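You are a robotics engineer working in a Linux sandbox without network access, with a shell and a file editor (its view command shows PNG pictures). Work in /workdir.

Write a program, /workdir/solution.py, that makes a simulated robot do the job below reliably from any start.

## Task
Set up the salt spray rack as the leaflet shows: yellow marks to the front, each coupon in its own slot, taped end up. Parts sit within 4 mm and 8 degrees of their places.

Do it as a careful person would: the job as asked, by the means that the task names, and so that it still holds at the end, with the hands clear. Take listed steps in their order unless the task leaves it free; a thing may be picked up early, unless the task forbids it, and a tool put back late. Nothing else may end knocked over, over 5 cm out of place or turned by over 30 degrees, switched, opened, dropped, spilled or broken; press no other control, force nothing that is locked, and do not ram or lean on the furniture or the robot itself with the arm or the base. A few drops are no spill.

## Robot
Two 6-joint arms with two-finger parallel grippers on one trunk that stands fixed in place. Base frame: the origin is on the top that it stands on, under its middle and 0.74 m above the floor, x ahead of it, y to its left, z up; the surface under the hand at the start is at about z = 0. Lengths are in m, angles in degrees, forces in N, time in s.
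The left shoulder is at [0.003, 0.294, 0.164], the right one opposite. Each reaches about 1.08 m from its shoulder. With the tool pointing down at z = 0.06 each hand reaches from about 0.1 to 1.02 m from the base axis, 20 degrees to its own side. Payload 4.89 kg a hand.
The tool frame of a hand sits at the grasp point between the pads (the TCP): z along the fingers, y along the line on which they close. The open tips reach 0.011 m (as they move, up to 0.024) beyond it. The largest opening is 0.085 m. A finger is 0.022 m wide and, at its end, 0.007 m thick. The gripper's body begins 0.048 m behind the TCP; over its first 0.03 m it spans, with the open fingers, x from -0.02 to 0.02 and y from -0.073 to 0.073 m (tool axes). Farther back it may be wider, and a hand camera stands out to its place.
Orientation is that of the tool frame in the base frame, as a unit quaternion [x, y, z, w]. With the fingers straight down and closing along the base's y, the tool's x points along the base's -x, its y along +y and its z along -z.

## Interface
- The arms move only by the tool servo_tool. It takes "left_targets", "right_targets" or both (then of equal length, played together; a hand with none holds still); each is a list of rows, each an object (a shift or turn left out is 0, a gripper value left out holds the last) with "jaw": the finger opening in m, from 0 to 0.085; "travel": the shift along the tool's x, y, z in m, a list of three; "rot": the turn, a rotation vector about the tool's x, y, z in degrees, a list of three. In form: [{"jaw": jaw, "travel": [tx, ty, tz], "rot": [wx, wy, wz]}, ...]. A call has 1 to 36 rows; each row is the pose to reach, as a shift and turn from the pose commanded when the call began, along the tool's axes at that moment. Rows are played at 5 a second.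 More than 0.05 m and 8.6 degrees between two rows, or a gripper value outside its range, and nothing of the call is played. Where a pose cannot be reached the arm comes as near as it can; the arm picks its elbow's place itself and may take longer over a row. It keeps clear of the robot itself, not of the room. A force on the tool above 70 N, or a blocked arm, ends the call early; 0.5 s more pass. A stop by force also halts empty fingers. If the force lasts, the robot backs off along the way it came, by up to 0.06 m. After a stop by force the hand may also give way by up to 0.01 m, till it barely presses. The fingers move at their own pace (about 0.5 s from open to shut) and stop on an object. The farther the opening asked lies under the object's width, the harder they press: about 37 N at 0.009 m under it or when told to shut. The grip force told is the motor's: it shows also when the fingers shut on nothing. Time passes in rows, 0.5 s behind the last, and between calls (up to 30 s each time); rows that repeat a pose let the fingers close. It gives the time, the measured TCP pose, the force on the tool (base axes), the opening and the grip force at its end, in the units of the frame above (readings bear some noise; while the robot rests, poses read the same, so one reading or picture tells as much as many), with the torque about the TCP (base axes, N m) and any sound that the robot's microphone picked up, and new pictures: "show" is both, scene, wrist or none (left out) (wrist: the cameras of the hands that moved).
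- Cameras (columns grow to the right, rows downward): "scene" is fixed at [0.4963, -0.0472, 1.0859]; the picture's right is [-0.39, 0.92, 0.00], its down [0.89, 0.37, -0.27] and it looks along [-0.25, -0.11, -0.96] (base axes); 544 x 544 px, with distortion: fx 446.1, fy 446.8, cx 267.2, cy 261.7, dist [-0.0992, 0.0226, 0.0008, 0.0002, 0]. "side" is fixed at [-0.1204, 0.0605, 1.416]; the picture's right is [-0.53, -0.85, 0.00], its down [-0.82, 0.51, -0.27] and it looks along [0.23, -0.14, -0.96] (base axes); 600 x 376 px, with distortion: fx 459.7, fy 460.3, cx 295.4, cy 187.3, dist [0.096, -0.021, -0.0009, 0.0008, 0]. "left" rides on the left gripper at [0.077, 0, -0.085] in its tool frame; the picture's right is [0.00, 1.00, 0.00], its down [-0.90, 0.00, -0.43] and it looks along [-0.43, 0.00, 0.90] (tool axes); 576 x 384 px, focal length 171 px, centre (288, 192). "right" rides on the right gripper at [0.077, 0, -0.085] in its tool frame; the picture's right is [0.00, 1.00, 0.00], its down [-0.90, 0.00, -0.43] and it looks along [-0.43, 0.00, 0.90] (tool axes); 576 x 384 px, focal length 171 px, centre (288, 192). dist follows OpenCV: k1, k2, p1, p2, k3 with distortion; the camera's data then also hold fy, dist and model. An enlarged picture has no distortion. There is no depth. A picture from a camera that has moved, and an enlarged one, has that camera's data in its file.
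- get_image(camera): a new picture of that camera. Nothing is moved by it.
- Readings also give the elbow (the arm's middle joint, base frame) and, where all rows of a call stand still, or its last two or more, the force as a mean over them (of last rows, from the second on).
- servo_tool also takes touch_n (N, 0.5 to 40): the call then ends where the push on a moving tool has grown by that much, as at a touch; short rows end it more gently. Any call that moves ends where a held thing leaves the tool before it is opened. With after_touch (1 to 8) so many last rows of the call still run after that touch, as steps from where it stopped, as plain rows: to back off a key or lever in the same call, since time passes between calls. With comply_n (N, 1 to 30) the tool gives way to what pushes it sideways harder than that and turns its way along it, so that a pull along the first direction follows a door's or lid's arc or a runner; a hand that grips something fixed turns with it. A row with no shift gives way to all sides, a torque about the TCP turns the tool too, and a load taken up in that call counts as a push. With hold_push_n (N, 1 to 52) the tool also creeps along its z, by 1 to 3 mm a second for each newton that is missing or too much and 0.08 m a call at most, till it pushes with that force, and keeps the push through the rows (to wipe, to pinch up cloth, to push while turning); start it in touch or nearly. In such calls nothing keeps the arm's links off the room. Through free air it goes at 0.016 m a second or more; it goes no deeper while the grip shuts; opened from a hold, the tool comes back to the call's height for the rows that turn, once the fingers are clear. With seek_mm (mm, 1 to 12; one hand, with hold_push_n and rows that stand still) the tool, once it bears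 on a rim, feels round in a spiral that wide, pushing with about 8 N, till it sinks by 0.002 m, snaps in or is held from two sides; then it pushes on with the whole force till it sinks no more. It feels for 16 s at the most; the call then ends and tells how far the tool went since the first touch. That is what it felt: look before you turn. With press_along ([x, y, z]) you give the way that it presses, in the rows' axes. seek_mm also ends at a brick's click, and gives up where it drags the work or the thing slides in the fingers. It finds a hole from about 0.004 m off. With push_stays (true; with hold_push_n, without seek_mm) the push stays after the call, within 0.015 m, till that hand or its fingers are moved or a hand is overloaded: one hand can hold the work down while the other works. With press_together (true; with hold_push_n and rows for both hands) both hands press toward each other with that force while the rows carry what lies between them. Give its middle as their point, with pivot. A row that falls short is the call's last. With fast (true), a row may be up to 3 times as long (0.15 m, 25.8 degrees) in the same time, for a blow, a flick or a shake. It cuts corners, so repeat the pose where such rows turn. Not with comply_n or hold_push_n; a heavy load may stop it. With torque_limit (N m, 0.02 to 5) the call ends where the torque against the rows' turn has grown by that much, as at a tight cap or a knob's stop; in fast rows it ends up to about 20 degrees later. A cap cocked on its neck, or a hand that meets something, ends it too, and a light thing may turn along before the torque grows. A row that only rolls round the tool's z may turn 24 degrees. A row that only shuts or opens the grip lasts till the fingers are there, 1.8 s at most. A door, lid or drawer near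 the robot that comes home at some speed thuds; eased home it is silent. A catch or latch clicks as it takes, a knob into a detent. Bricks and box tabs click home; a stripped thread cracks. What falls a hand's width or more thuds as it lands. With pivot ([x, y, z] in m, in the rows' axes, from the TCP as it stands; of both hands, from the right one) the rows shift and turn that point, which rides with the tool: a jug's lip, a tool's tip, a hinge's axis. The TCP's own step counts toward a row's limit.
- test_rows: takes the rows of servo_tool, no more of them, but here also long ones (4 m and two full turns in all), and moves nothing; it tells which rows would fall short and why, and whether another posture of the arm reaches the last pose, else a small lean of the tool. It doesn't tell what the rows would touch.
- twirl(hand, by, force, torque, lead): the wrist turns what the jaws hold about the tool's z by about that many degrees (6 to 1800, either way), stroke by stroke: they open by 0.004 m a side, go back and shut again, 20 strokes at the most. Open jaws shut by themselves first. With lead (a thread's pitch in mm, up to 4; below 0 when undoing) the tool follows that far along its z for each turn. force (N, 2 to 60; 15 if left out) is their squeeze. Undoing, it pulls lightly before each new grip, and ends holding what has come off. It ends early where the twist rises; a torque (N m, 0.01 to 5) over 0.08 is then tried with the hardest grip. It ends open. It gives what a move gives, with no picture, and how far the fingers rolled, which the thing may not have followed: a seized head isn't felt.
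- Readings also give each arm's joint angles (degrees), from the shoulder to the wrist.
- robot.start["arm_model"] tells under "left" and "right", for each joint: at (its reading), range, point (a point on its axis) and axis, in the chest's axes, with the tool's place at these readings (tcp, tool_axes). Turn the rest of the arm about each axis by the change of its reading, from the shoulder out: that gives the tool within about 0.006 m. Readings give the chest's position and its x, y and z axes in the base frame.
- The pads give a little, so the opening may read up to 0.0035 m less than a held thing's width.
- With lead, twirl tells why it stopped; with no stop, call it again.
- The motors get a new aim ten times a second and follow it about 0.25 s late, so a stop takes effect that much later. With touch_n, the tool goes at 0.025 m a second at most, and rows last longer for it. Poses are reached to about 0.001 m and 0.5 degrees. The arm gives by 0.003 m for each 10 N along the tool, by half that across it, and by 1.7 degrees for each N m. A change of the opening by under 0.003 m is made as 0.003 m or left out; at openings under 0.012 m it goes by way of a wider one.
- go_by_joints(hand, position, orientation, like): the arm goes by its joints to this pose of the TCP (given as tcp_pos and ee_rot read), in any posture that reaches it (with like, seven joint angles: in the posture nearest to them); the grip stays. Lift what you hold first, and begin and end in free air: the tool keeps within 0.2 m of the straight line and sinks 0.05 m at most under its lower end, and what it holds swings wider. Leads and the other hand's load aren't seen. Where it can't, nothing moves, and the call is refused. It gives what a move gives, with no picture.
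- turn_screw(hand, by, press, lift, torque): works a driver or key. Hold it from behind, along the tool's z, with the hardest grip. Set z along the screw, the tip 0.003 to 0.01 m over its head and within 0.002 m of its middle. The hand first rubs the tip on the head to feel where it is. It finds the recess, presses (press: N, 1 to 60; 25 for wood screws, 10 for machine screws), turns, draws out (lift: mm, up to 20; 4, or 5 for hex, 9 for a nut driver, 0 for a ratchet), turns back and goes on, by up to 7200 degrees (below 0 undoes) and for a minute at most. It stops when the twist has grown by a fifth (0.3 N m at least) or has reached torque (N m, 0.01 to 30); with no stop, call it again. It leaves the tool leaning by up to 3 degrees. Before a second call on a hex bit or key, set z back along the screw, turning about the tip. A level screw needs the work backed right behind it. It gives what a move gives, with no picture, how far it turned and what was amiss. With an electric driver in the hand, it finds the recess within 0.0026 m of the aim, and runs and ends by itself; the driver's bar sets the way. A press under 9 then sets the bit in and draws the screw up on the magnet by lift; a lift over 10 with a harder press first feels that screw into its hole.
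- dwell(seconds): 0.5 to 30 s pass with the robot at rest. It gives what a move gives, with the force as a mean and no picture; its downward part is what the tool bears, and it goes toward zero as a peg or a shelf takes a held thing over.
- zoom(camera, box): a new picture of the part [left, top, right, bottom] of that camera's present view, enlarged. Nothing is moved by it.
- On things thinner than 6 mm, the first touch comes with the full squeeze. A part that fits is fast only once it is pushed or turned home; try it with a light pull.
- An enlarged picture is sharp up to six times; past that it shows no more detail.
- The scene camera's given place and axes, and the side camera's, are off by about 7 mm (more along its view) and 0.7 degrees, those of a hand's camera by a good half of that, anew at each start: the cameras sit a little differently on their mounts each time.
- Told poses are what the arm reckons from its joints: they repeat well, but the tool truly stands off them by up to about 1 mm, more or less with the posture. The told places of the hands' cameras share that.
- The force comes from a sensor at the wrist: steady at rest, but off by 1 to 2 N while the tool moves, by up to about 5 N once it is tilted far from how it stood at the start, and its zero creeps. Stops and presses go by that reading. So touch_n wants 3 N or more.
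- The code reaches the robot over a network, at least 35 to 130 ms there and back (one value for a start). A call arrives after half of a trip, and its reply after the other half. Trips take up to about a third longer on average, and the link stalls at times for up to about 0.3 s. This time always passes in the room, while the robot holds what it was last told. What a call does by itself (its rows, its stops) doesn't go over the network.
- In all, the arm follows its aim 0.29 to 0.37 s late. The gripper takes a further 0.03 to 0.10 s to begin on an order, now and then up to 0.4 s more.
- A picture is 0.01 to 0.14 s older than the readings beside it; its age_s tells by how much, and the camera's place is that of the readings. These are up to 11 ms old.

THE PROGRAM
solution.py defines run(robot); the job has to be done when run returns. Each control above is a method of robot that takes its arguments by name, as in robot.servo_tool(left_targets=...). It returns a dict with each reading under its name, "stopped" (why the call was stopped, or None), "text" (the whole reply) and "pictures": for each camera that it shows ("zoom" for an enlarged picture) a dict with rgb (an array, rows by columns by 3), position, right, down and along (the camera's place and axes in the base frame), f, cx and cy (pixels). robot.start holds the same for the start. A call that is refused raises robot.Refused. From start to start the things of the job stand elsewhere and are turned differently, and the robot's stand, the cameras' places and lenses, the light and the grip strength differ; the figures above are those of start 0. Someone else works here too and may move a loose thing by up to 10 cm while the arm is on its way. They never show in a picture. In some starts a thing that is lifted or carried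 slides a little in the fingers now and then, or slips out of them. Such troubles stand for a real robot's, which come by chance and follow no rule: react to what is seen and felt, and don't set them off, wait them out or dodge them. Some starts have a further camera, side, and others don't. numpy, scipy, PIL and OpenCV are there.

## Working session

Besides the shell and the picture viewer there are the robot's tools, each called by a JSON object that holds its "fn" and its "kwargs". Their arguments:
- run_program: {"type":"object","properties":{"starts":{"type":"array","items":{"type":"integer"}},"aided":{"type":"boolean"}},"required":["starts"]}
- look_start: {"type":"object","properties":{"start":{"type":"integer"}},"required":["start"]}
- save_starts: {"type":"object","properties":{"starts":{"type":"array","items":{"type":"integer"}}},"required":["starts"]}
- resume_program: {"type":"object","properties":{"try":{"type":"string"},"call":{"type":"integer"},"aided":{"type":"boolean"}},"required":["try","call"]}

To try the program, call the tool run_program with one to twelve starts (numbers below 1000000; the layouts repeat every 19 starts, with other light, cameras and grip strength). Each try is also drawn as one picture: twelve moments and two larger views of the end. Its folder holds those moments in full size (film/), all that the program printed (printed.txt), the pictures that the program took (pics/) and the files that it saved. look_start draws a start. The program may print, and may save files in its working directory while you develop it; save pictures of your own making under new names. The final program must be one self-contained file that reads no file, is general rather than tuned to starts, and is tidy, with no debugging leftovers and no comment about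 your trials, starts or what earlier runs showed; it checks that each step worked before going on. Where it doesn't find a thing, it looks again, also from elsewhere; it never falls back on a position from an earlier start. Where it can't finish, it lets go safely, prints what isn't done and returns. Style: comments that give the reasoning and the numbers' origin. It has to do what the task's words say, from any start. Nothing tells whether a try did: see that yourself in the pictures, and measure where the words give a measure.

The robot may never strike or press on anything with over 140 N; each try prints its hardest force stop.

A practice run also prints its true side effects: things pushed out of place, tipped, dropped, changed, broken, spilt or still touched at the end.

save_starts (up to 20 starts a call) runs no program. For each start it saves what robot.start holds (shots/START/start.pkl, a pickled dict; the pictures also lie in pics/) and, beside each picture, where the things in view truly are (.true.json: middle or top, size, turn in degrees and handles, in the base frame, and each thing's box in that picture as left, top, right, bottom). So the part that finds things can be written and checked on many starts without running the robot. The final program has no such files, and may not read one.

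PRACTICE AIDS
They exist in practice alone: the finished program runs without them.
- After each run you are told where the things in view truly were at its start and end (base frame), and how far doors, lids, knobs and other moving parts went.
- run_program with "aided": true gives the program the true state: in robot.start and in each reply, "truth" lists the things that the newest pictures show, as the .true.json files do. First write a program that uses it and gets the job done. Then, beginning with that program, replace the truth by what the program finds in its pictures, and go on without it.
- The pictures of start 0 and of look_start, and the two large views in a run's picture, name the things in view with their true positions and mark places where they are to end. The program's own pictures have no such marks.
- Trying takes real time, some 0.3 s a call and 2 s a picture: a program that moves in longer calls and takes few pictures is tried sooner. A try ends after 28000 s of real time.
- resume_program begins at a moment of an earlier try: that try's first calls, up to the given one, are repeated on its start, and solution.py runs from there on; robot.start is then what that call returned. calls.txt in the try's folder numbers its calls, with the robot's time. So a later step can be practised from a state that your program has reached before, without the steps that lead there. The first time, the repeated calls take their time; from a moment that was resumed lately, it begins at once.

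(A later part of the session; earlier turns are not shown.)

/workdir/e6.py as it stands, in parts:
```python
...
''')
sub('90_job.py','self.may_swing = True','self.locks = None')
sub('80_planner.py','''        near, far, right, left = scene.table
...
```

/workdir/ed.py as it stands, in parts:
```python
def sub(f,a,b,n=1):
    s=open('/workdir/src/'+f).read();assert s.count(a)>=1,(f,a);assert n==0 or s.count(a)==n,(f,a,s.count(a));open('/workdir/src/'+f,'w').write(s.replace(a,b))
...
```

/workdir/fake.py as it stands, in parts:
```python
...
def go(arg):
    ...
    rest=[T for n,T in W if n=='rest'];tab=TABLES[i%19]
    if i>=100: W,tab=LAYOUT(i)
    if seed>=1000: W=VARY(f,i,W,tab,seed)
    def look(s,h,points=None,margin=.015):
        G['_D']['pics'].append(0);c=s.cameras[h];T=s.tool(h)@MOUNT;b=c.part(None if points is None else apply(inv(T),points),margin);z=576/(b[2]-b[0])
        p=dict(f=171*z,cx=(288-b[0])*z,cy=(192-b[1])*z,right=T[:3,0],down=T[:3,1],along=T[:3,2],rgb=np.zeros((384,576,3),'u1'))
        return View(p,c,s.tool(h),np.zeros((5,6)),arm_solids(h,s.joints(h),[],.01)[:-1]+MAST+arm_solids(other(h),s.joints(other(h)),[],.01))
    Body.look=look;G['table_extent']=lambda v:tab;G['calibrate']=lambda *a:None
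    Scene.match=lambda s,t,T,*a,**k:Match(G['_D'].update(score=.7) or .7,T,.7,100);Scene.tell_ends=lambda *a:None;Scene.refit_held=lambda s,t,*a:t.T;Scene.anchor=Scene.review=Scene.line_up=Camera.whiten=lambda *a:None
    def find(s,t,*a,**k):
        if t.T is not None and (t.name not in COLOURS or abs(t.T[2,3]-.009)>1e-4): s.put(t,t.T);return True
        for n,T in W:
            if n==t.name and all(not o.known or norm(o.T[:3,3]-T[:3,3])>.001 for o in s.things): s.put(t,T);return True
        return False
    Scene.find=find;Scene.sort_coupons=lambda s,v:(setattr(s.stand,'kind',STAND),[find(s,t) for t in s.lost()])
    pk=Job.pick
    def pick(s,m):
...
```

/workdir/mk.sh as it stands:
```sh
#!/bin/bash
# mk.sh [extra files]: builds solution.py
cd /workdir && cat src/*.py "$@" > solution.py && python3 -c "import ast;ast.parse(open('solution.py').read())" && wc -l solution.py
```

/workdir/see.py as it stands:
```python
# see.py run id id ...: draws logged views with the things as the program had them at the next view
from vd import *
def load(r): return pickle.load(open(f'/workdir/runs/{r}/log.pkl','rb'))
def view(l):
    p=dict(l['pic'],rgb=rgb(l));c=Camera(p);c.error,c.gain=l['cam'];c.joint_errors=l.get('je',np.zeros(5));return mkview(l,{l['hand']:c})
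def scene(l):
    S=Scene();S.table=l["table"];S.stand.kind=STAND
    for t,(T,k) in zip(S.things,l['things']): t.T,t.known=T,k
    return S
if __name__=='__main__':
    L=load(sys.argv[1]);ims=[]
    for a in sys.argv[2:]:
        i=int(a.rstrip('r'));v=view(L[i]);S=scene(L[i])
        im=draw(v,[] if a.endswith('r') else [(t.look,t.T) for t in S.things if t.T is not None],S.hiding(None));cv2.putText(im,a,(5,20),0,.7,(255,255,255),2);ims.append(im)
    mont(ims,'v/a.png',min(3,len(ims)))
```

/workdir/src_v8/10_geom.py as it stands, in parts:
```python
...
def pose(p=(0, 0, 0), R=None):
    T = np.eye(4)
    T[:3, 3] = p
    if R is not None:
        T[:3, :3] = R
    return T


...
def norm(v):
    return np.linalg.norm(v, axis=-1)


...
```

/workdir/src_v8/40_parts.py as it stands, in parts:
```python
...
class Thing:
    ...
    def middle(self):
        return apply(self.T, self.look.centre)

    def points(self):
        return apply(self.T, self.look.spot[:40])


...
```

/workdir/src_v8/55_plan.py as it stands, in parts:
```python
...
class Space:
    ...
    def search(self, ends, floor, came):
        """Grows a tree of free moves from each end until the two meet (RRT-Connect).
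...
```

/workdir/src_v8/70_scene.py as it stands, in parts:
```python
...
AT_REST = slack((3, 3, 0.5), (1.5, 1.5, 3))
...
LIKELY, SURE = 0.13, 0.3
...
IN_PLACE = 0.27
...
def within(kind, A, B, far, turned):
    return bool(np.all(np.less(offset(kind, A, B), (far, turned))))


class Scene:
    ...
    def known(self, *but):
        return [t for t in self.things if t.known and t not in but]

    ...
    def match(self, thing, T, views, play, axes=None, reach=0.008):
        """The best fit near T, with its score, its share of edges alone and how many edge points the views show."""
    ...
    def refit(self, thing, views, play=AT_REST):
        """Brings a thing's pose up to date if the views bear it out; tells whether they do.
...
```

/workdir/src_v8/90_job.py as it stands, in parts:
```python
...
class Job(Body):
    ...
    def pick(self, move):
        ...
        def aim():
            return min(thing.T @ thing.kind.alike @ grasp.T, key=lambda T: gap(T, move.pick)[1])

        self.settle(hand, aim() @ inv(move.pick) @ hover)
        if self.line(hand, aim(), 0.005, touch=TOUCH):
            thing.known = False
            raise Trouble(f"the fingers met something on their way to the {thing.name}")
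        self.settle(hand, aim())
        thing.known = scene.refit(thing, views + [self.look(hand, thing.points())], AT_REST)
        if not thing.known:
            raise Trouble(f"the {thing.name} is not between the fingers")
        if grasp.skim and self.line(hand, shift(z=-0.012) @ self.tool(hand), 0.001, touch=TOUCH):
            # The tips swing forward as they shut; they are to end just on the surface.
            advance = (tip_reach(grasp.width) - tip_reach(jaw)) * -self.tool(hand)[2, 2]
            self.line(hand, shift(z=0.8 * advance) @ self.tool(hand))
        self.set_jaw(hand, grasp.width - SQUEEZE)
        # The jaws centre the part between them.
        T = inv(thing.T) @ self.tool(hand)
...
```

View /workdir/v/a1.png

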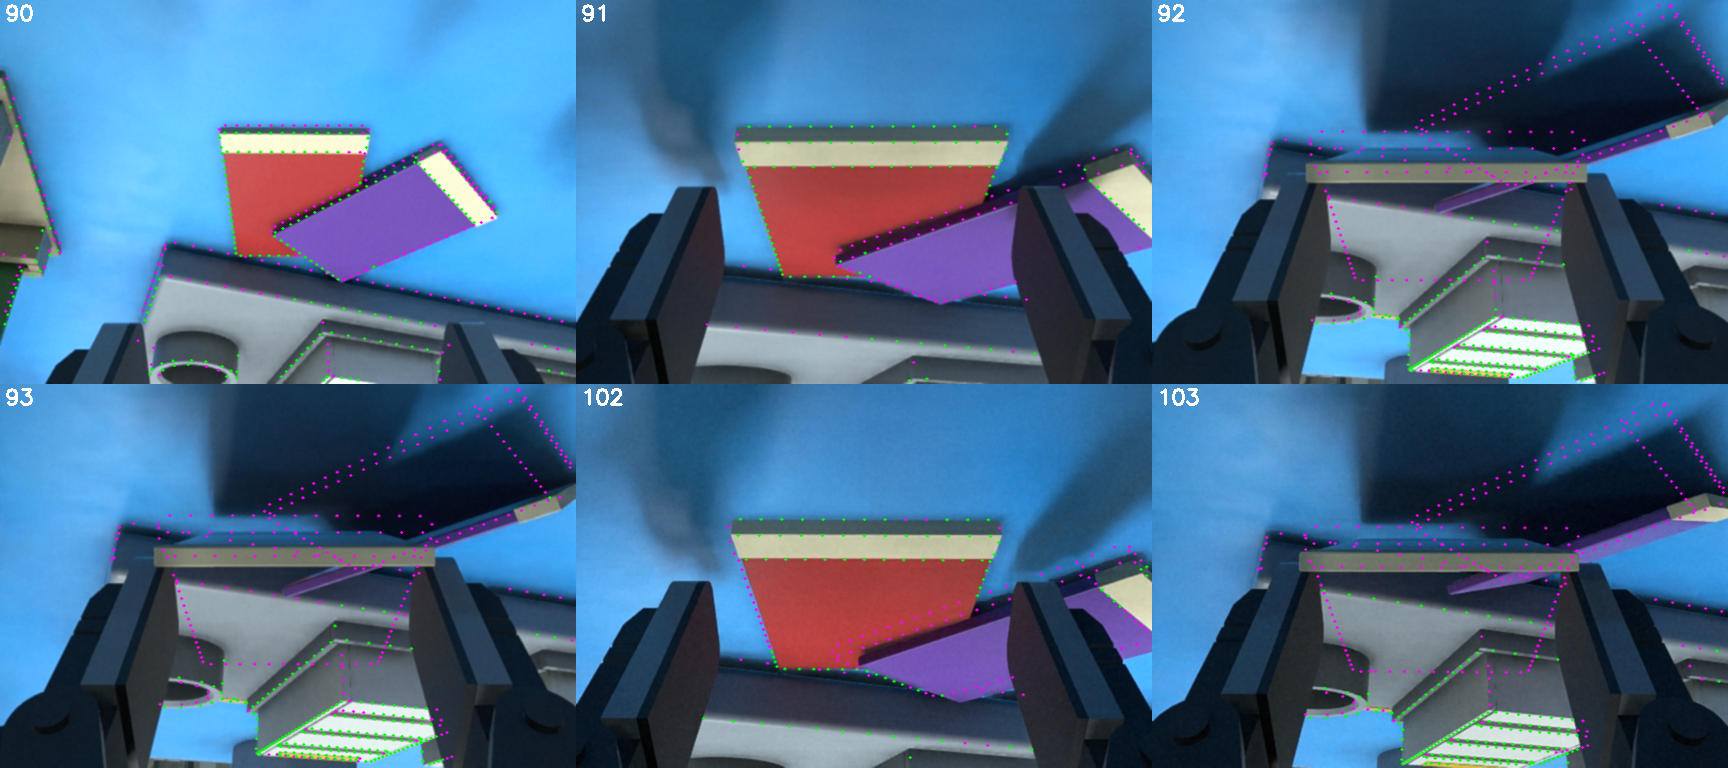

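View /workdir/v/a2.png

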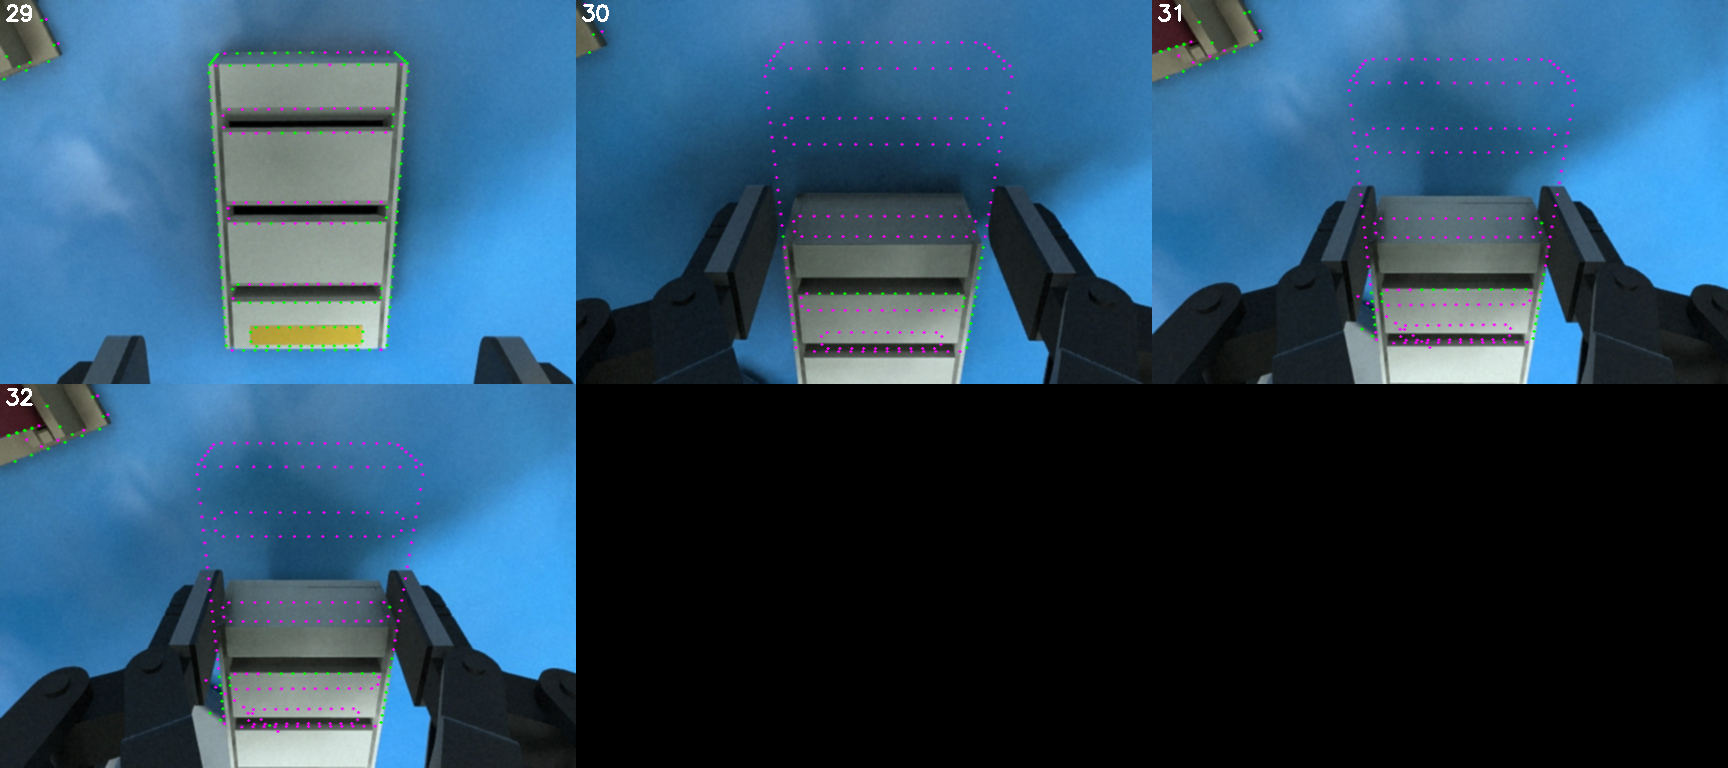

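```bash
cd /workdir && cat src/70_scene.py; grep -n "refit\|pick" runs/029_start3832/log.txt | head -12
```

```text
# ------------------------------------------------------------------ what is where
# How far a thing may be from where it is thought to be: as it stood or in its seat (about
# upright axes), after a fall (about its own) and between the pads (about the tool's).
AT_REST = slack((3, 3, 0.5), (1.5, 1.5, 3))
CAPTIVE = slack((0.8, 0.8, 0), (0, 0, 0.8))
ANYHOW = slack((5, 5, 5), (8, 8, 8))
SEATED = slack((1.5, 1.5, 0.7), (1, 1, 1))
SLIDING = slack((6, 0.7, 0.7), (0.7, 0.7, 0.7))
SWINGING = slack((7, 7, 1), (2, 2, 6))
ADRIFT = slack((3, 3, 3), (0, 0, 0))  # what the two hands' cameras may differ by
# A score is the share of a thing's edges times that of its colours which the views bear out.
# Close views give about 0.5 to 0.8 where it is and under 0.2 where it is not; far ones less.
LIKELY, SURE = 0.13, 0.3
# Of its edges alone a thing has over 0.32 borne out where it is, and mostly under 0.2 where it is not.
IN_PLACE = 0.27
Match = namedtuple("Match", "score T edges shown")
MARKS = [PAINT_NAMES.index(paint) for paint in ("yellow", "tape", "cap")]


def offset(kind, A, B):
    """How far apart two poses of a thing are, for all that one can see: (m at its middle, degrees)."""
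    far = norm(apply(A, kind.look.centre) - apply(B, kind.look.centre))
    if kind.round:
        return far, angle(A[:3, 2], B[:3, 2])
    return far, min(gap(A @ a, B)[1] for a in kind.alike)


def within(kind, A, B, far, turned):
    return bool(np.all(np.less(offset(kind, A, B), (far, turned))))


class Scene:
    """The things on the table, as the pictures have shown them."""

    def __init__(self):
        kinds = (LEAFLET, BASE, FULL_STAND, REST, COMB, COMB, FUNNEL, FUNNEL, COLLECTOR, COLLECTOR, *COUPONS)
        self.things = [Thing(kind) for kind in kinds]
        self.leaflet, self.base, self.stand, self.rest = self.things[:4]
        self.parts = self.things[4:]
        self.table = None
        self.rng = np.random.default_rng(0)

    def known(self, *but):
        return [t for t in self.things if t.known and t not in but]

    def lost(self):
        return [t for t in self.things if not t.known]

    def hiding(self, thing):
        return [s.moved(t.T) for t in self.known(thing) for s in t.look.solids]

    def obstacles(self, *but):
        return [s for t in self.things if t.T is not None and t not in but for s in t.solids()]

    def put(self, thing, T):
        # A round thing's x axis is kept level, so that level grasps are among its turns.
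        if thing.kind.round:
            T = frame(T[:3, 3], T[:3, 2], np.cross(UP, T[:3, 2]) if abs(T[2, 2]) < 0.98 else (1, 0, 0))
        thing.T, thing.known = T, True

    def match(self, thing, T, views, play, axes=None, reach=0.008):
        """The best fit near T, with its score, its share of edges alone and how many edge points the views show."""
        hiding = self.hiding(thing)
        if play is None or (thing not in self.parts and play is not ADRIFT):
            play, axes = STANDING, pose(apply(T, thing.look.centre))
        T = fit(thing.look, T, views, hiding, play, axes, reach)
        shown, edges, colours = agreement(thing.look, T, views, hiding)
        share = edges * min(shown / 25, 1)
        return Match(share * colours, T, share, shown)

    def best(self, thing, starts, views, play, axes=None, reach=0.008):
        return max((self.match(thing, T, views, play, axes, reach) for T in starts), key=lambda m: m.score)[:2]

    def refit(self, thing, views, play=AT_REST):
        """Brings a thing's pose up to date if the views bear it out; tells whether they do.

        Lines that run side by side are easily mistaken, so it stays near its pose unless one farther off is
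        clearly better. If it was at rest and its edges are still there, its colours matter little: they change
        with what it mirrors."""
        near, far = (self.match(thing, thing.T, views, play, pose(thing.middle()), reach) for reach in (0.002, 0.008))
        best = far if far.score > 1.2 * near.score else near
        settled = thing not in self.parts or (play is AT_REST and near.edges > IN_PLACE + 0.08)
        if best.score < (LIKELY if settled else SURE):
            return False
        self.put(thing, best.T)
        return True

    def line_up(self, thing, views):
        """Long edges fit as well when slid along themselves, so a thing that stands is also tried to either side."""
        if thing not in self.parts:
            starts = [thing.T @ shift(share * thing.look.size) for share in np.linspace(-0.4, 0.4, 15)]
            self.put(thing, self.best(thing, starts, views, None, reach=0.012)[1])

    def confirm(self, thing, T, views):
        """Fits a holder that can only be close to T; tells whether it may be there, for it is often mostly hidden."""
        match = self.match(thing, T, views, CAPTIVE, pose(apply(T, thing.look.centre)), 0.002)
        self.put(thing, match.T if match.score >= LIKELY else T)
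        return match.score >= LIKELY or match.shown < 50

    def tell_ends(self, thing, views):
        """Turns a thing end for end, about any of its axes, if the views have its mark elsewhere.

        A mark counts for a pose where it is seen, and against it where it ought to be."""
        look, hiding = thing.look, self.hiding(thing)
        mark = np.isin(look.spot_paint, MARKS)

        def evidence(T):
            seen = [colours(look, T, view, hiding) for view in views]
            return sum(facing[mark] @ (suits[mark] - 0.3) for facing, suits in seen)

        axes, middle = "xyz" if thing in self.parts else "z", shift(*look.centre)
        turned = max((thing.T @ middle @ turn(axis, 180) @ inv(middle) for axis in axes), key=evidence)
        if evidence(turned) > evidence(thing.T) + 0.5:
            self.put(thing, turned)

    def exposed(self, thing, T, views):
        """Whether the views show the thing's faces; a coupon seen along its plane has under 12 points in view."""
        return sum(colours(thing.look, T, view, self.hiding(thing))[0].sum() for view in views) > 18

    def refit_held(self, thing, tool, views):
        """The pose of a held thing, or None if it is not seen.

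        Most likely it sits as it did; it may have slid down between the pads, and least
        likely it has swung about them. Each score is weighed by that."""
        axes = frame(tool[:3, 3], tool[:3, 1], -UP)
        slid = [pose(far * axes[:3, 0]) @ thing.T for far in (0, 0.008, 0.016, 0.024, -0.008)]
        tries = [(1, slid[:1], 0 * SEATED), (0.92, slid[:1], SEATED), (0.85, slid, SLIDING)]
        tries += [(0.72 - abs(swing) / 200, [axes @ turn("z", swing) @ inv(axes) @ T for T in slid], SWINGING)
                  for swing in (0, -15, 15, -30, 30, -45, 45)]
        most, best = LIKELY, None
        for weight, starts, play in tries:
            if most < 0.75 * weight:
                score, T = self.best(thing, starts, views, play, axes, 0.003 if len(starts) == 1 else 0.008)
                if score * weight > most and (play is not SWINGING or score > SURE and self.exposed(thing, T, views)):
                    most, best = score * weight, T
        return best

    def anchor(self, view, thing):
        """Shifts a view so that it shows a thing just where that is held to be."""
        score, T = self.best(thing, [thing.T], [view], ADRIFT, pose(thing.middle()))
        if score >= LIKELY:
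            view.told = thing.T @ inv(T) @ view.told

    def review(self, views, X):
        """Marks the things near the point X as lost that the views show not to be there."""
        for thing in [t for t in self.known() if norm(t.middle()[:2] - X[:2]) < 0.2 + t.look.size]:
            near = self.match(thing, thing.T, views, AT_REST, pose(thing.middle()), 0.002)
            if near.shown >= 50 and near.edges < IN_PLACE:
                far = self.match(thing, thing.T, views, AT_REST, pose(thing.middle()))
                thing.known = far.score >= SURE and within(thing.kind, far.T, thing.T, 0.008, 10)

    def possible(self, thing, T):
        """Whether a thing could be at T: between the walls, and in no other thing deeper than its seat lets it."""
        P = apply(T, thing.look.spot[:60])
        _, far, right, left = self.table
        beyond = np.max([P[:, 0] - far, P[:, 1] - left, right - P[:, 1]], 0)
        if beyond.max() > 0.03 or beyond.mean() > 0.005:
            return False
        for other_thing in self.known(thing):
            inside = np.min([s.distance(P) for s in other_thing.solids()], 0) < 0.001
            if inside.mean() > (0.55 if thing in self.parts and other_thing.kind is not thing.kind else 0.2):
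                return False
        return True

    def find(self, thing, views, area, hints=(), tumbled=False, least=LIKELY, not_at=()):
        """Searches the views for a thing: colours and hints say roughly where it may be, edges settle it."""
        def admitted(T):
            X = apply(T, thing.look.centre)
            in_view = any(view.shows(view.project(X)) for view in views)
            return in_view and all(norm(X - wrong) > 0.02 for wrong in not_at) and self.possible(thing, T)

        if not views:
            return False
        clues = [Clues(view, thing.look, self.known(thing), self.table) for view in views]
        found = [self.match(thing, T, views, ANYHOW) for T in hints]
        starts = []
        for lie in [*thing.kind.lies, None] if tumbled and thing in self.parts else [np.eye(4)]:
            own = []
            for gain, T in candidates(thing.look, clues, area, lie, self.rng):
                if len(own) < 6 and not any(within(thing.kind, T, old, 0.2 * thing.look.size, 12) for _, old, _ in own):
                    own.append((gain, T, ANYHOW if lie is None else None))
            starts += own
        enough, reach = max(0, 0.4 * max(start[0] for start in starts)), 0.012 + 0.04 * thing.look.size
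        found += [self.match(thing, T, views, play, reach=reach) for gain, T, play in starts if gain > enough]
        found = [match for match in found if match.score >= least and admitted(match.T)]
        if found:
            self.put(thing, max(found, key=lambda match: match.score).T)
            self.line_up(thing, views)
        return bool(found)

    def take_stock(self, views):
        """Finds all but the coupons, and with that how the cameras truly sit.

        Till they are set right all scores are low, so the things that are hardest to mistake come first."""
        others = (LEAFLET, BASE, FULL_STAND, REST, COMB, FUNNEL, COLLECTOR)
        for kinds, least in (((FUNNEL,), 0.08), ((LEAFLET, BASE), LIKELY), (others, 0.2), (others, 0.25)):
            things = [thing for thing in self.things if thing.kind in kinds]
            for thing in things:
                thing.known = thing.known and self.match(thing, thing.T, views, None).score >= least
            for thing in things:
                if not thing.known and not self.find(thing, views, self.table, least=least):
                    thing.T = None
            calibrate(self.known(), views, self.hiding)
        for thing in self.known():
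            self.line_up(thing, views)

    def vacant_holders(self):
        return [T for T in self.stand.T @ HOLDERS if all(norm(t.T[:3, 3] - T[:3, 3]) > 0.01 for t in self.known())]

    def sort_coupons(self, views):
        """Tells by their colours which coupon stands in which holder of the stand."""
        self.stand.kind = STAND
        coupons, spots = [t for t in self.things if t.kind in COUPONS], list(self.stand.T @ HOLDERS)
        plates = [COUPONS[0].solids[0].moved(T) for T in spots]
        hiding = [self.hiding(None) + plates[:i] + plates[i + 1:] for i in range(len(spots))]
        suits = [[agreement(t.look, T, views, solids)[2] for T, solids in zip(spots, hiding)] for t in coupons]
        for i, j in zip(*linear_sum_assignment(suits, maximize=True)):
            self.put(coupons[i], spots[j])
        for coupon in coupons:
            coupon.known = self.refit(coupon, views)
12: 204.2   refit -> red ok 0.62 [20, 21, 22, 23, 24, 25, 26, 27] [329, 373, 42] tilt 0 yaw -111 ERR [ 0.4 -0.3 -0.5] true tilt 0 yaw -111 
13: 204.2   refit -> purple ok 0.58 [20, 21, 22, 23, 24, 25, 26, 27] [296, 473, 42] tilt 0 yaw -111 ERR [ 0.6 -0.6 -0.4] true tilt 0 yaw -111 
14: 204.2   refit -> black ok 0.64 [20, 21, 22, 23, 24, 25, 26, 27] [325, 550, 42] tilt 0 yaw -111 ERR [ 0.1 -0.3 -0.5] true tilt 0 yaw -111 
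15: 204.2   refit -> nickel ok 0.59 [20, 21, 22, 23, 24, 25, 26, 27] [388, 525, 42] tilt 0 yaw -111 ERR [ 0.3 -0.7 -0.5] true tilt 0 yaw -111 
16: 204.2   refit -> brass ok 0.62 [20, 21, 22, 23, 24, 25, 26, 27] [359, 449, 42] tilt 0 yaw -111 ERR [-0.1  0.  -0.5] true tilt 0 yaw -111 
17: 204.2   refit -> green ok 0.60 [20, 21, 22, 23, 24, 25, 26, 27] [266, 397, 42] tilt 0 yaw -111 ERR [ 0.1  0.1 -0.5] true tilt 0 yaw -111 
35: 204.2  pick comb left cost 1.6 g10 w58 lean 0/0  call 72
36: 213.9   refit -> comb ok 0.59 [29] [361, 246, 13] tilt 0 yaw -40 ERR [ 0.4 -0.6 -0.2] true tilt 0 yaw -40 
37: 227.1   refit -> comb ok 0.29 [29, 30] [361, 247, 13] tilt 1 yaw -41 ERR [34.3 39.6 -0. ] true tilt 0 yaw -40 
48: 273.2    refit -> comb ok 0.69 [36, 37, 38] [327, 207, 13] tilt 0 yaw -40 ERR [-0.6 -0.2  0.2] true tilt 0 yaw -40 
51: 273.2  pick comb right cost 1.6 g3 w58 lean 0/0  call 106
52: 286.6   refit -> comb ok 0.76 [40] [328, 207, 13] tilt 0 yaw -40 ERR [-0.5 -0.2  0.3] true tilt 0 yaw -40 
```

```bash
cd /workdir && ./mk.sh && cat vd.py | head -30 && cat > t22.py <<'E'
from see import *
import glob,re
from multiprocessing import Pool
def one(d):
    r=d.split('/')[1];out=[]
    L=load(r);lines=open(d+'/log.txt').read().split('\n');inpick=None
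    for k,l in enumerate(lines):
        m=re.search(r' pick (\w+) (left|right) cost.* w(\d+) lean (\d+)',l)
        if m: inpick=m.groups()
        m=re.search(r'refit -> (\w+) (ok|FAILED) ([\d.]+) \[(\d+), (\d+)\] \[(-?\d+), (-?\d+), (-?\d+)\]',l)
        if m and inpick and m[1]==inpick[0]:
            i=int(m[5]);v=view(L[i]);S=scene(L[i]);X=np.array([int(m[j]) for j in (6,7,8)])/1e3
            t=min([t for t in S.things if t.name==m[1] and t.T is not None],key=lambda t:norm(t.middle()-X))
            a=S.match(t,t.T,[v],AT_REST,pose(t.middle()),0.002)
            out.append((round(a.score,2),round(a.edges,2),a.shown,r,i,m[2],m[3],inpick));inpick=None
    return out
if __name__=='__main__':
    D=sorted(d for d in glob.glob('runs/02[5-9]_*') if os.path.exists(d+'/log.pkl'))
    with Pool(2) as p: R=sum(p.map(one,D),[])
    R.sort();print(len(R))
    for x in R[:40]: print(x)
E
OMP_NUM_THREADS=1 timeout 560 python3 t22.py
```

```text
2437 solution.py
# vision development helpers
from dev import *
import time,sys,os
for f in sorted(glob.glob('/workdir/src/*.py')): exec(compile(open(f).read(),f,'exec'))
KINDS={k.name:k for k in (LEAFLET,BASE,STAND,REST,COMB,FUNNEL,COLLECTOR,*COUPONS)};LOOKS={n:k.look for n,k in KINDS.items()};COLOURS=[k.name for k in COUPONS]
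RUNS=['006_start%d'%i for i in (0,1,4,5,6,7,10,11,13,15,18,22)]+['005_start12','005_start3']
def kname(n):
    for k in COLOURS:
        if n.startswith(k+' '): return k
    return [k for k in ('stand','comb','collector','rest','funnel','base','leaflet') if k in n][0]
def tpose(t):
    k=kname(t['name']);c=t['centre']
    if t['tilt']>2: return None
    return flat(c[0],c[1],t['yaw'],t['foot_top_z'][0])
def mkview(l,cams):
    h=l['hand'];sp=hand_spheres(l['w'])
    rob=[Solid(l['T']@shift(*s[:3]),(0,0,0),s[3],True) for s in sp[:-3]]+arm_solids(h,l['q'][h],[],.01)[:7]+arm_solids(other(h),l['q'][other(h)],hand_spheres(OPEN),.01)+MAST
    v=View(dict(l['pic'],rgb=rgb(l)),cams[h],l['T'],twists(h,l['q'][h]),rob);v.l=l;return v
def draw(v,items,solids=(),gain=1.25):
    im=np.clip(v.rgb*gain,0,255).astype('u1').copy()
    for look,T in items:
        e=Edges(v,look,T,list(solids),.001)
        if len(e.X):
            ok=np.max(e.merit*np.exp(-.5*(e.offset/1.3)**2),1)/e.full
            for u,o in zip(v.project(e.X),ok): cv2.circle(im,tuple((u*16).round().astype(int)),14,(0,255,0) if o>.4 else (255,0,255),-1,cv2.LINE_AA,4)
    return im
def whitebal(L,cams):
    for h in HANDS:
        px=np.vstack([rgb(l)[::4,::4].reshape(-1,3) for l in L if l['hand']==h and l['tag'].startswith('survey')]).astype(float)
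        c=colour(px);m=(c[:,0]<-.4)&(c[:,1]>.1)&(c[:,2]>4.1)
707
(np.float64(0.0), 0.0, 0, '029_start3831', 144, 'ok', '0.87', ('purple', 'left', '50', '15'))
(np.float64(0.0), np.float64(0.02), np.float64(83.20000000000002), '028_start3823', 92, 'ok', '0.22', ('purple', 'right', '50', '30'))
(np.float64(0.0), np.float64(0.03), np.float64(2.0), '028_start3817', 87, 'ok', '0.49', ('red', 'right', '75', '5'))
(np.float64(0.0), np.float64(0.03), np.float64(209.60000000000002), '025_start3809', 30, 'ok', '0.20', ('comb', 'left', '58', '0'))
(np.float64(0.0), np.float64(0.05), np.float64(209.60000000000002), '025_start3816', 34, 'ok', '0.19', ('comb', 'left', '58', '0'))
(np.float64(0.0), np.float64(0.05), np.float64(209.60000000000002), '029_start3828', 42, 'ok', '0.22', ('comb', 'left', '58', '0'))
(np.float64(0.0), np.float64(0.91), np.float64(30.4), '025_start3817', 107, 'ok', '0.79', ('nickel', 'right', '4', '45'))
(np.float64(0.0), np.float64(0.94), np.float64(29.4), '029_start3836', 139, 'ok', '0.87', ('nickel', 'right', '4', '44'))
(np.float64(0.01), np.float64(0.06), np.float64(76.0), '025_start3807', 104, 'FAILED', '0.15', ('nickel', 'right', '50', '2'))
(np.float64(0.07), np.float64(0.2), np.float64(9.4), '029_start3830', 139, 'ok', '0.49', ('black', 'left', '50', '30'))
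(np.float64(0.09), np.float64(0.19), np.float64(207.60000000000002), '029_start3832', 30, 'ok', '0.29', ('comb', 'left', '58', '0'))
(np.float64(0.21), np.float64(0.57), np.float64(74.0), '028_start3824', 148, 'ok', '0.33', ('collector', 'left', '32', '30'))
(np.float64(0.22), np.float64(0.53), np.float64(78.2), '029_start3827', 183, 'ok', '0.24', ('nickel', 'right', '75', '9'))
(np.float64(0.26), np.float64(0.62), np.float64(75.0), '026_start3810', 114, 'ok', '0.59', ('black', 'left', '50', '14'))
(np.float64(0.27), np.float64(0.56), np.float64(63.199999999999996), '025_start3817', 69, 'ok', '0.34', ('red', 'right', '50', '40'))
(np.float64(0.28), np.float64(0.36), np.float64(79.4), '028_start3808', 135, 'ok', '0.32', ('funnel', 'left', '56', '1'))
(np.float64(0.29), np.float64(0.56), np.float64(63.199999999999996), '026_start3817', 69, 'ok', '0.41', ('red', 'right', '50', '40'))
(np.float64(0.31), np.float64(0.8), np.float64(49.2), '028_start3817', 66, 'ok', '0.39', ('black', 'left', '50', '30'))
(np.float64(0.32), np.float64(0.59), np.float64(63.199999999999996), '028_start3817', 77, 'ok', '0.41', ('red', 'right', '50', '40'))
(np.float64(0.32), np.float64(0.66), np.float64(50.2), '029_start3827', 153, 'ok', '0.39', ('brass', 'left', '50', '60'))
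(np.float64(0.35), np.float64(0.6), np.float64(63.199999999999996), '029_start3836', 64, 'ok', '0.44', ('red', 'right', '50', '40'))
(np.float64(0.35), np.float64(0.65), np.float64(70.2), '028_start3823', 137, 'ok', '0.63', ('black', 'left', '50', '13'))
(np.float64(0.36), np.float64(0.69), np.float64(77.0), '025_start3809', 118, 'ok', '0.54', ('black', 'right', '50', '1'))
(np.float64(0.38), np.float64(0.57), np.float64(83.0), '029_start3825', 168, 'ok', '0.40', ('collector', 'left', '32', '21'))
(np.float64(0.39), np.float64(0.68), np.float64(78.2), '029_start3836', 149, 'ok', '0.54', ('nickel', 'right', '75', '24'))
(np.float64(0.4), np.float64(0.52), np.float64(156.0), '028_start3822', 83, 'ok', '0.53', ('comb', 'left', '58', '45'))
(np.float64(0.4), np.float64(0.56), np.float64(116.20000000000002), '028_start3808', 153, 'ok', '0.45', ('funnel', 'left', '56', '55'))
(np.float64(0.4), np.float64(0.68), np.float64(24.8), '029_start3834', 149, 'ok', '0.55', ('collector', 'right', '32', '0'))
(np.float64(0.41), np.float64(0.7), np.float64(70.2), '026_start3810', 145, 'ok', '0.75', ('black', 'left', '50', '15'))
(np.float64(0.42), np.float64(0.46), np.float64(83.80000000000001), '028_start3821', 128, 'ok', '0.43', ('collector', 'right', '32', '0'))
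(np.float64(0.42), np.float64(0.48), np.float64(83.8), '025_start3803', 159, 'ok', '0.47', ('collector', 'right', '32', '0'))
(np.float64(0.42), np.float64(0.51), np.float64(83.4), '028_start3823', 172, 'ok', '0.44', ('collector', 'right', '32', '0'))
(np.float64(0.42), np.float64(0.54), np.float64(111.4), '029_start3819', 193, 'ok', '0.43', ('funnel', 'left', '56', '30'))
(np.float64(0.42), np.float64(0.56), np.float64(111.80000000000001), '025_start3800', 204, 'ok', '0.46', ('funnel', 'left', '56', '30'))
(np.float64(0.42), np.float64(0.67), np.float64(49.2), '025_start3817', 50, 'ok', '0.52', ('purple', 'left', '50', '30'))
(np.float64(0.43), np.float64(0.49), np.float64(18.200000000000003), '025_start5702', 77, 'ok', '0.74', ('purple', 'left', '75', '17'))
(np.float64(0.43), np.float64(0.51), np.float64(83.80000000000001), '026_start3812', 106, 'ok', '0.46', ('collector', 'left', '32', '0'))
(np.float64(0.43), np.float64(0.53), np.float64(113.6), '029_start3825', 192, 'ok', '0.51', ('funnel', 'right', '56', '45'))
(np.float64(0.43), np.float64(0.56), np.float64(83.20000000000002), '026_start3815', 127, 'ok', '0.41', ('black', 'left', '50', '45'))
(np.float64(0.43), np.float64(0.59), np.float64(63.2), '029_start3828', 112, 'ok', '0.52', ('nickel', 'right', '50', '1'))
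```

```bash
cd /workdir && python3 - <<'E'
from ed import *
sub('70_scene.py','''    def review(self, views, X):
        """Marks the things near the point X as lost that the views show not to be there."""
        for thing in [t for t in self.known() if norm(t.middle()[:2] - X[:2]) < 0.2 + t.look.size]:
            near = self.match(thing, thing.T, views, AT_REST, pose(thing.middle()), 0.002)
            if near.shown >= 50 and near.edges < IN_PLACE:
                far = self.match(thing, thing.T, views, AT_REST, pose(thing.middle()))
                thing.known = far.score >= SURE and within(thing.kind, far.T, thing.T, 0.008, 10)
''','''    def gone(self, thing, views):
        """Whether the views show that a thing is not where it is thought to be."""
        near = self.match(thing, thing.T, views, AT_REST, pose(thing.middle()), 0.002)
        if near.shown < 50 or near.edges >= IN_PLACE:
            return False
        far = self.match(thing, thing.T, views, AT_REST, pose(thing.middle()))
        return far.score < SURE or not within(thing.kind, far.T, thing.T, 0.008, 10)

    def review(self, views, X):
        """Marks the things near the point X as lost that are gone."""
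        for thing in [t for t in self.known() if norm(t.middle()[:2] - X[:2]) < 0.2 + t.look.size]:
            thing.known = not self.gone(thing, views)
''')
sub('90_job.py','''        thing.known = scene.refit(thing, views + [self.look(hand, thing.points())], AT_REST)
''','''        views.append(self.look(hand, thing.points()))
        thing.known = not scene.gone(thing, views[1:]) and scene.refit(thing, views)
''')
E
sed -i 's/Scene.anchor=Scene.review=/Scene.anchor=Scene.review=Scene.gone=/' fake.py
./mk.sh devtail.py; export OMP_NUM_THREADS=1; for r in 025_start3809 025_start3816 029_start3828 028_start3823; do ./an.sh $r | head -12; done; timeout 570 python3 fake.py 0 1 2 3 4 5 6 7 8 9 10 11 12 13 14 15 16 17 18
```

```text
2566 solution.py
== 025_start3809
 215.9 TROUBLE the jaws did not shut on the comb as they should
 220.8 search comb call 84
 254.0 search -> True [427, -107, 13] tilt 0 yaw 9 ERR [-0.2 -0.1 -0.1] true tilt 0 yaw 9 [4s]
 276.5 STOP stopped in row 7 (left hand): the held thing left the tool; the commanded pose is now the measured one call 113
 277.8 TROUBLE the comb has slipped out
 282.5 search comb call 116
 306.0 search -> True [266, -386, 13] tilt 0 yaw 58 ERR [-0.6 -0.6 -0.2] true tilt 0 yaw 58 [4s]
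 394.3 TROUBLE injected
 398.6 search comb call 181
 436.3 search -> True [219, -184, 13] tilt 0 yaw 85 ERR [ 0.1 -0.7 0.1] true tilt 0 yaw 85 [4s]
 522.9 TROUBLE injected
== 025_start3816
 93.4 drive -> NO ROUTE left [ 60. 0. 24.7 24.7 90.2 -128.5] [ 5.5 0. 50. 50. 90. -128.5] [3s]
 93.4 drive -> NO ROUTE left [ 60. 0. 24.7 24.7 90.2 -128.5] [ 15. 0. 50. 50. 90. -128.5] 
 235.5 TROUBLE the jaws did not shut on the comb as they should
 240.5 search comb call 97
 274.0 search -> True [6, -166, 13] tilt 0 yaw -142 ERR [-0.6 0.3 0.1] true tilt 0 yaw -142 [5s]
 505.9 TROUBLE injected
 510.1 search nickel call 265
 541.7 GONE ['nickel'] [80, 81, 82]
 541.7 search -> True [328, 198, 1] tilt 90 yaw 97 ERR [ 0.6 0.4 -1.2] true tilt 90 yaw -83 [3s]
 570.4 TROUBLE injected
 574.6 search black call 302
== 029_start3828
 292.1 TROUBLE the jaws did not shut on the comb as they should
 297.4 search comb call 127
 331.1 search -> True [300, -459, 13] tilt 0 yaw 56 ERR [0.1 0.3 0.4] true tilt 0 yaw 56 [4s]
 424.6 TROUBLE injected
 429.0 search red call 197
 466.2 search -> True [296, 88, 2] tilt 90 yaw 72 ERR [ 0.1 -0.1 -0.5] true tilt 90 yaw -108 [4s]
 488.3 held 0.78 [70] SLID [ 0.8 -0.2 7.5] [ 0. 0.5 -0.1] [-0.6 -0.6 -0.8] true tilt 0 yaw -80
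 495.6 TROUBLE injected
 500.0 search purple call 233
 529.8 search -> True [58, 123, 13] tilt 98 yaw -143 ERR [ 0.2 0.4 -0.6] true tilt 98 yaw -143 [4s]
 606.6 pick purple left cost 22.9 g202 w50 lean 28/15 DETOUR call 283
== 028_start3823
 310.3 TROUBLE injected
 314.6 search comb call 132
 355.9 search -> True [390, 58, 24] tilt 11 yaw -99 ERR [ 0.3 -0.3 0.9] true tilt 11 yaw -99 [6s]
 491.7 TROUBLE injected
 496.0 search purple call 236
 527.3 search -> True [243, 376, 4] tilt 90 yaw -132 ERR [ 0.4 -0.1 -0.2] true tilt 90 yaw -132 [4s]
 527.3 pick purple left cost 24.2 g175 w50 lean 16/15 DETOUR call 250
 564.7 held 0.82 [79] SLID [-8.2 0.4 13.6] [ -0.4 -31.6 1.1] [-0.3 -0.1 -0. ] true tilt 121 yaw -133
 564.7 put purple ASIDE call 269
 564.7 TROUBLE the purple does not fit in as it is held
 564.7 put purple ASIDE call 270
1 0 16s 475 comb:r1.7 comb:r1.9 red:r0.9 purp:l1.2 nick:l1.1 blac:l1.2 gree:r0.9 bras:l1.0 coll:r0.4 coll:l0.8 funn:l0.4 funn:l0.9 {} []
0 0 20s 426 comb:r1.7 comb:r2.3 red:r0.5 purp:r0.7 blac:r0.7 nick:r0.8 gree:r0.6 bras:r0.6 coll:l0.4 coll:r0.9 funn:l0.3 funn:l2.0 {} []
2 0 20s 481 comb:r2.1 comb:l3.2 red:r0.5 purp:r0.6 nick:r0.7 blac:r5.9F bras:r0.4 gree:r0.5 coll:r0.3 coll:r1.0 funn:l0.4 funn:r0.8 {} ['True']
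3 0 17s 470 comb:l1.6 comb:r2.2 red:r0.4 purp:r0.7 nick:l1.1 blac:l1.3 gree:r0.7 bras:r0.7 coll:r0.2 coll:r0.6 funn:r0.2 funn:l0.5 {} []
5 0 16s 448 comb:l1.9 comb:l3.7 red:r0.5 purp:r0.7 blac:r0.9 nick:r0.9 gree:r0.6 bras:r0.6 coll:r0.7 coll:r1.8 funn:r0.2 funn:l0.3 {} []
4 0 21s 469 comb:l1.9 comb:r2.0 red:r0.6 purp:l1.0 nick:l0.8 blac:l0.9 bras:l0.7 gree:r0.8 coll:r0.2 coll:r0.3 funn:r0.3 funn:l1.4 {} []
7 0 15s 445 comb:l1.6 comb:l1.7 red:l0.6 purp:l0.7 blac:r0.7 nick:r0.9 gree:r0.6 bras:r0.7 coll:l0.5 coll:l0.9 funn:l0.5 funn:r1.1 {} []
6 0 26s 522 comb:l1.8 comb:l2.4 red:l0.7 purp:r0.9 blac:r1.0 nick:r1.2 gree:r0.7 bras:r0.9 coll:l0.4 coll:r1.2 funn:r0.5 funn:l1.2 {} []
8 0 15s 496 comb:l1.8 comb:r1.8 red:r0.4 purp:r0.7 nick:l0.9 blac:l1.5 gree:r0.5 bras:r0.7 coll:r0.2 coll:r0.4 funn:r0.4 funn:l0.9 {} []
10 0 14s 458 comb:l1.7 comb:l2.7 red:r0.5 purp:r0.9 nick:l0.9 blac:l0.9 bras:l0.7 gree:r0.8 coll:r0.4 coll:r0.7 funn:r0.3 funn:r0.4 {} []
9 0 26s 500 comb:l1.6 comb:l2.1 red:r1.0 purp:r1.4 nick:r0.9 blac:l12.2 gree:r0.6 bras:r0.8 coll:r0.3 coll:r3.1 funn:r0.4 funn:r0.5 {} []
11 0 14s 436 comb:l1.6 comb:r2.3 red:r0.5 purp:r0.7 blac:r0.7 nick:r0.9 gree:r0.6 bras:l0.7 coll:l0.3 coll:l1.4 funn:l0.2 funn:r0.5 {} []
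12 0 17s 474 comb:r1.6 comb:r1.7 red:r0.5 purp:r0.7 blac:r0.8 nick:l1.0 gree:r0.6 bras:r0.7 coll:l0.7 coll:l1.2 funn:l0.3 funn:r0.8 {} []
13 0 16s 497 comb:l1.6 comb:l1.7 red:r0.7 purp:l1.2 nick:l1.0 blac:l1.0 bras:l0.8 gree:r0.8 coll:l0.4 coll:l0.8 funn:l0.3 funn:r0.6 {} []
14 0 24s 660 comb:r1.7 comb:r2.1 purp:r0.9 red:r1.3 nick:r6.5F blac:r8.2F gree:r0.4 bras:r1.1 coll:r0.4 coll:l0.9 funn:l0.9 funn:r1.2 {} ['True', 'False']
15 0 20s 505 comb:l1.7 comb:l2.3 red:r0.6 purp:r0.8 blac:r1.0 nick:l1.1 gree:r0.7 bras:r0.8 coll:r1.2 coll:r2.5 funn:r0.3 funn:r0.5 {} []
16 0 25s 486 comb:l1.6 comb:l1.8 red:r0.5 purp:r0.6 nick:r1.2 blac:r5.5F bras:r0.5 gree:r0.5 coll:r0.3 coll:r3.8 funn:r0.4 funn:r0.9 {} ['True']
18 0 21s 478 comb:l1.7 comb:l1.7 red:l0.6 purp:r0.8 nick:l1.1 blac:l1.4 gree:r0.7 bras:l0.8 coll:r0.5 coll:l0.9 funn:l0.4 funn:r0.7 {} []
17 0 63s 556 comb:r2.2 comb:l6.1 purp:l2.0 blac:l10.4D nick:l15.0D red:r3.4 nick:r6.5 blac:r7.1F gree:r0.5 bras:r6.5F coll:r0.5 coll:r1.1 funn:r0.3 funn:r0.3 {} ['False', 'False']
```

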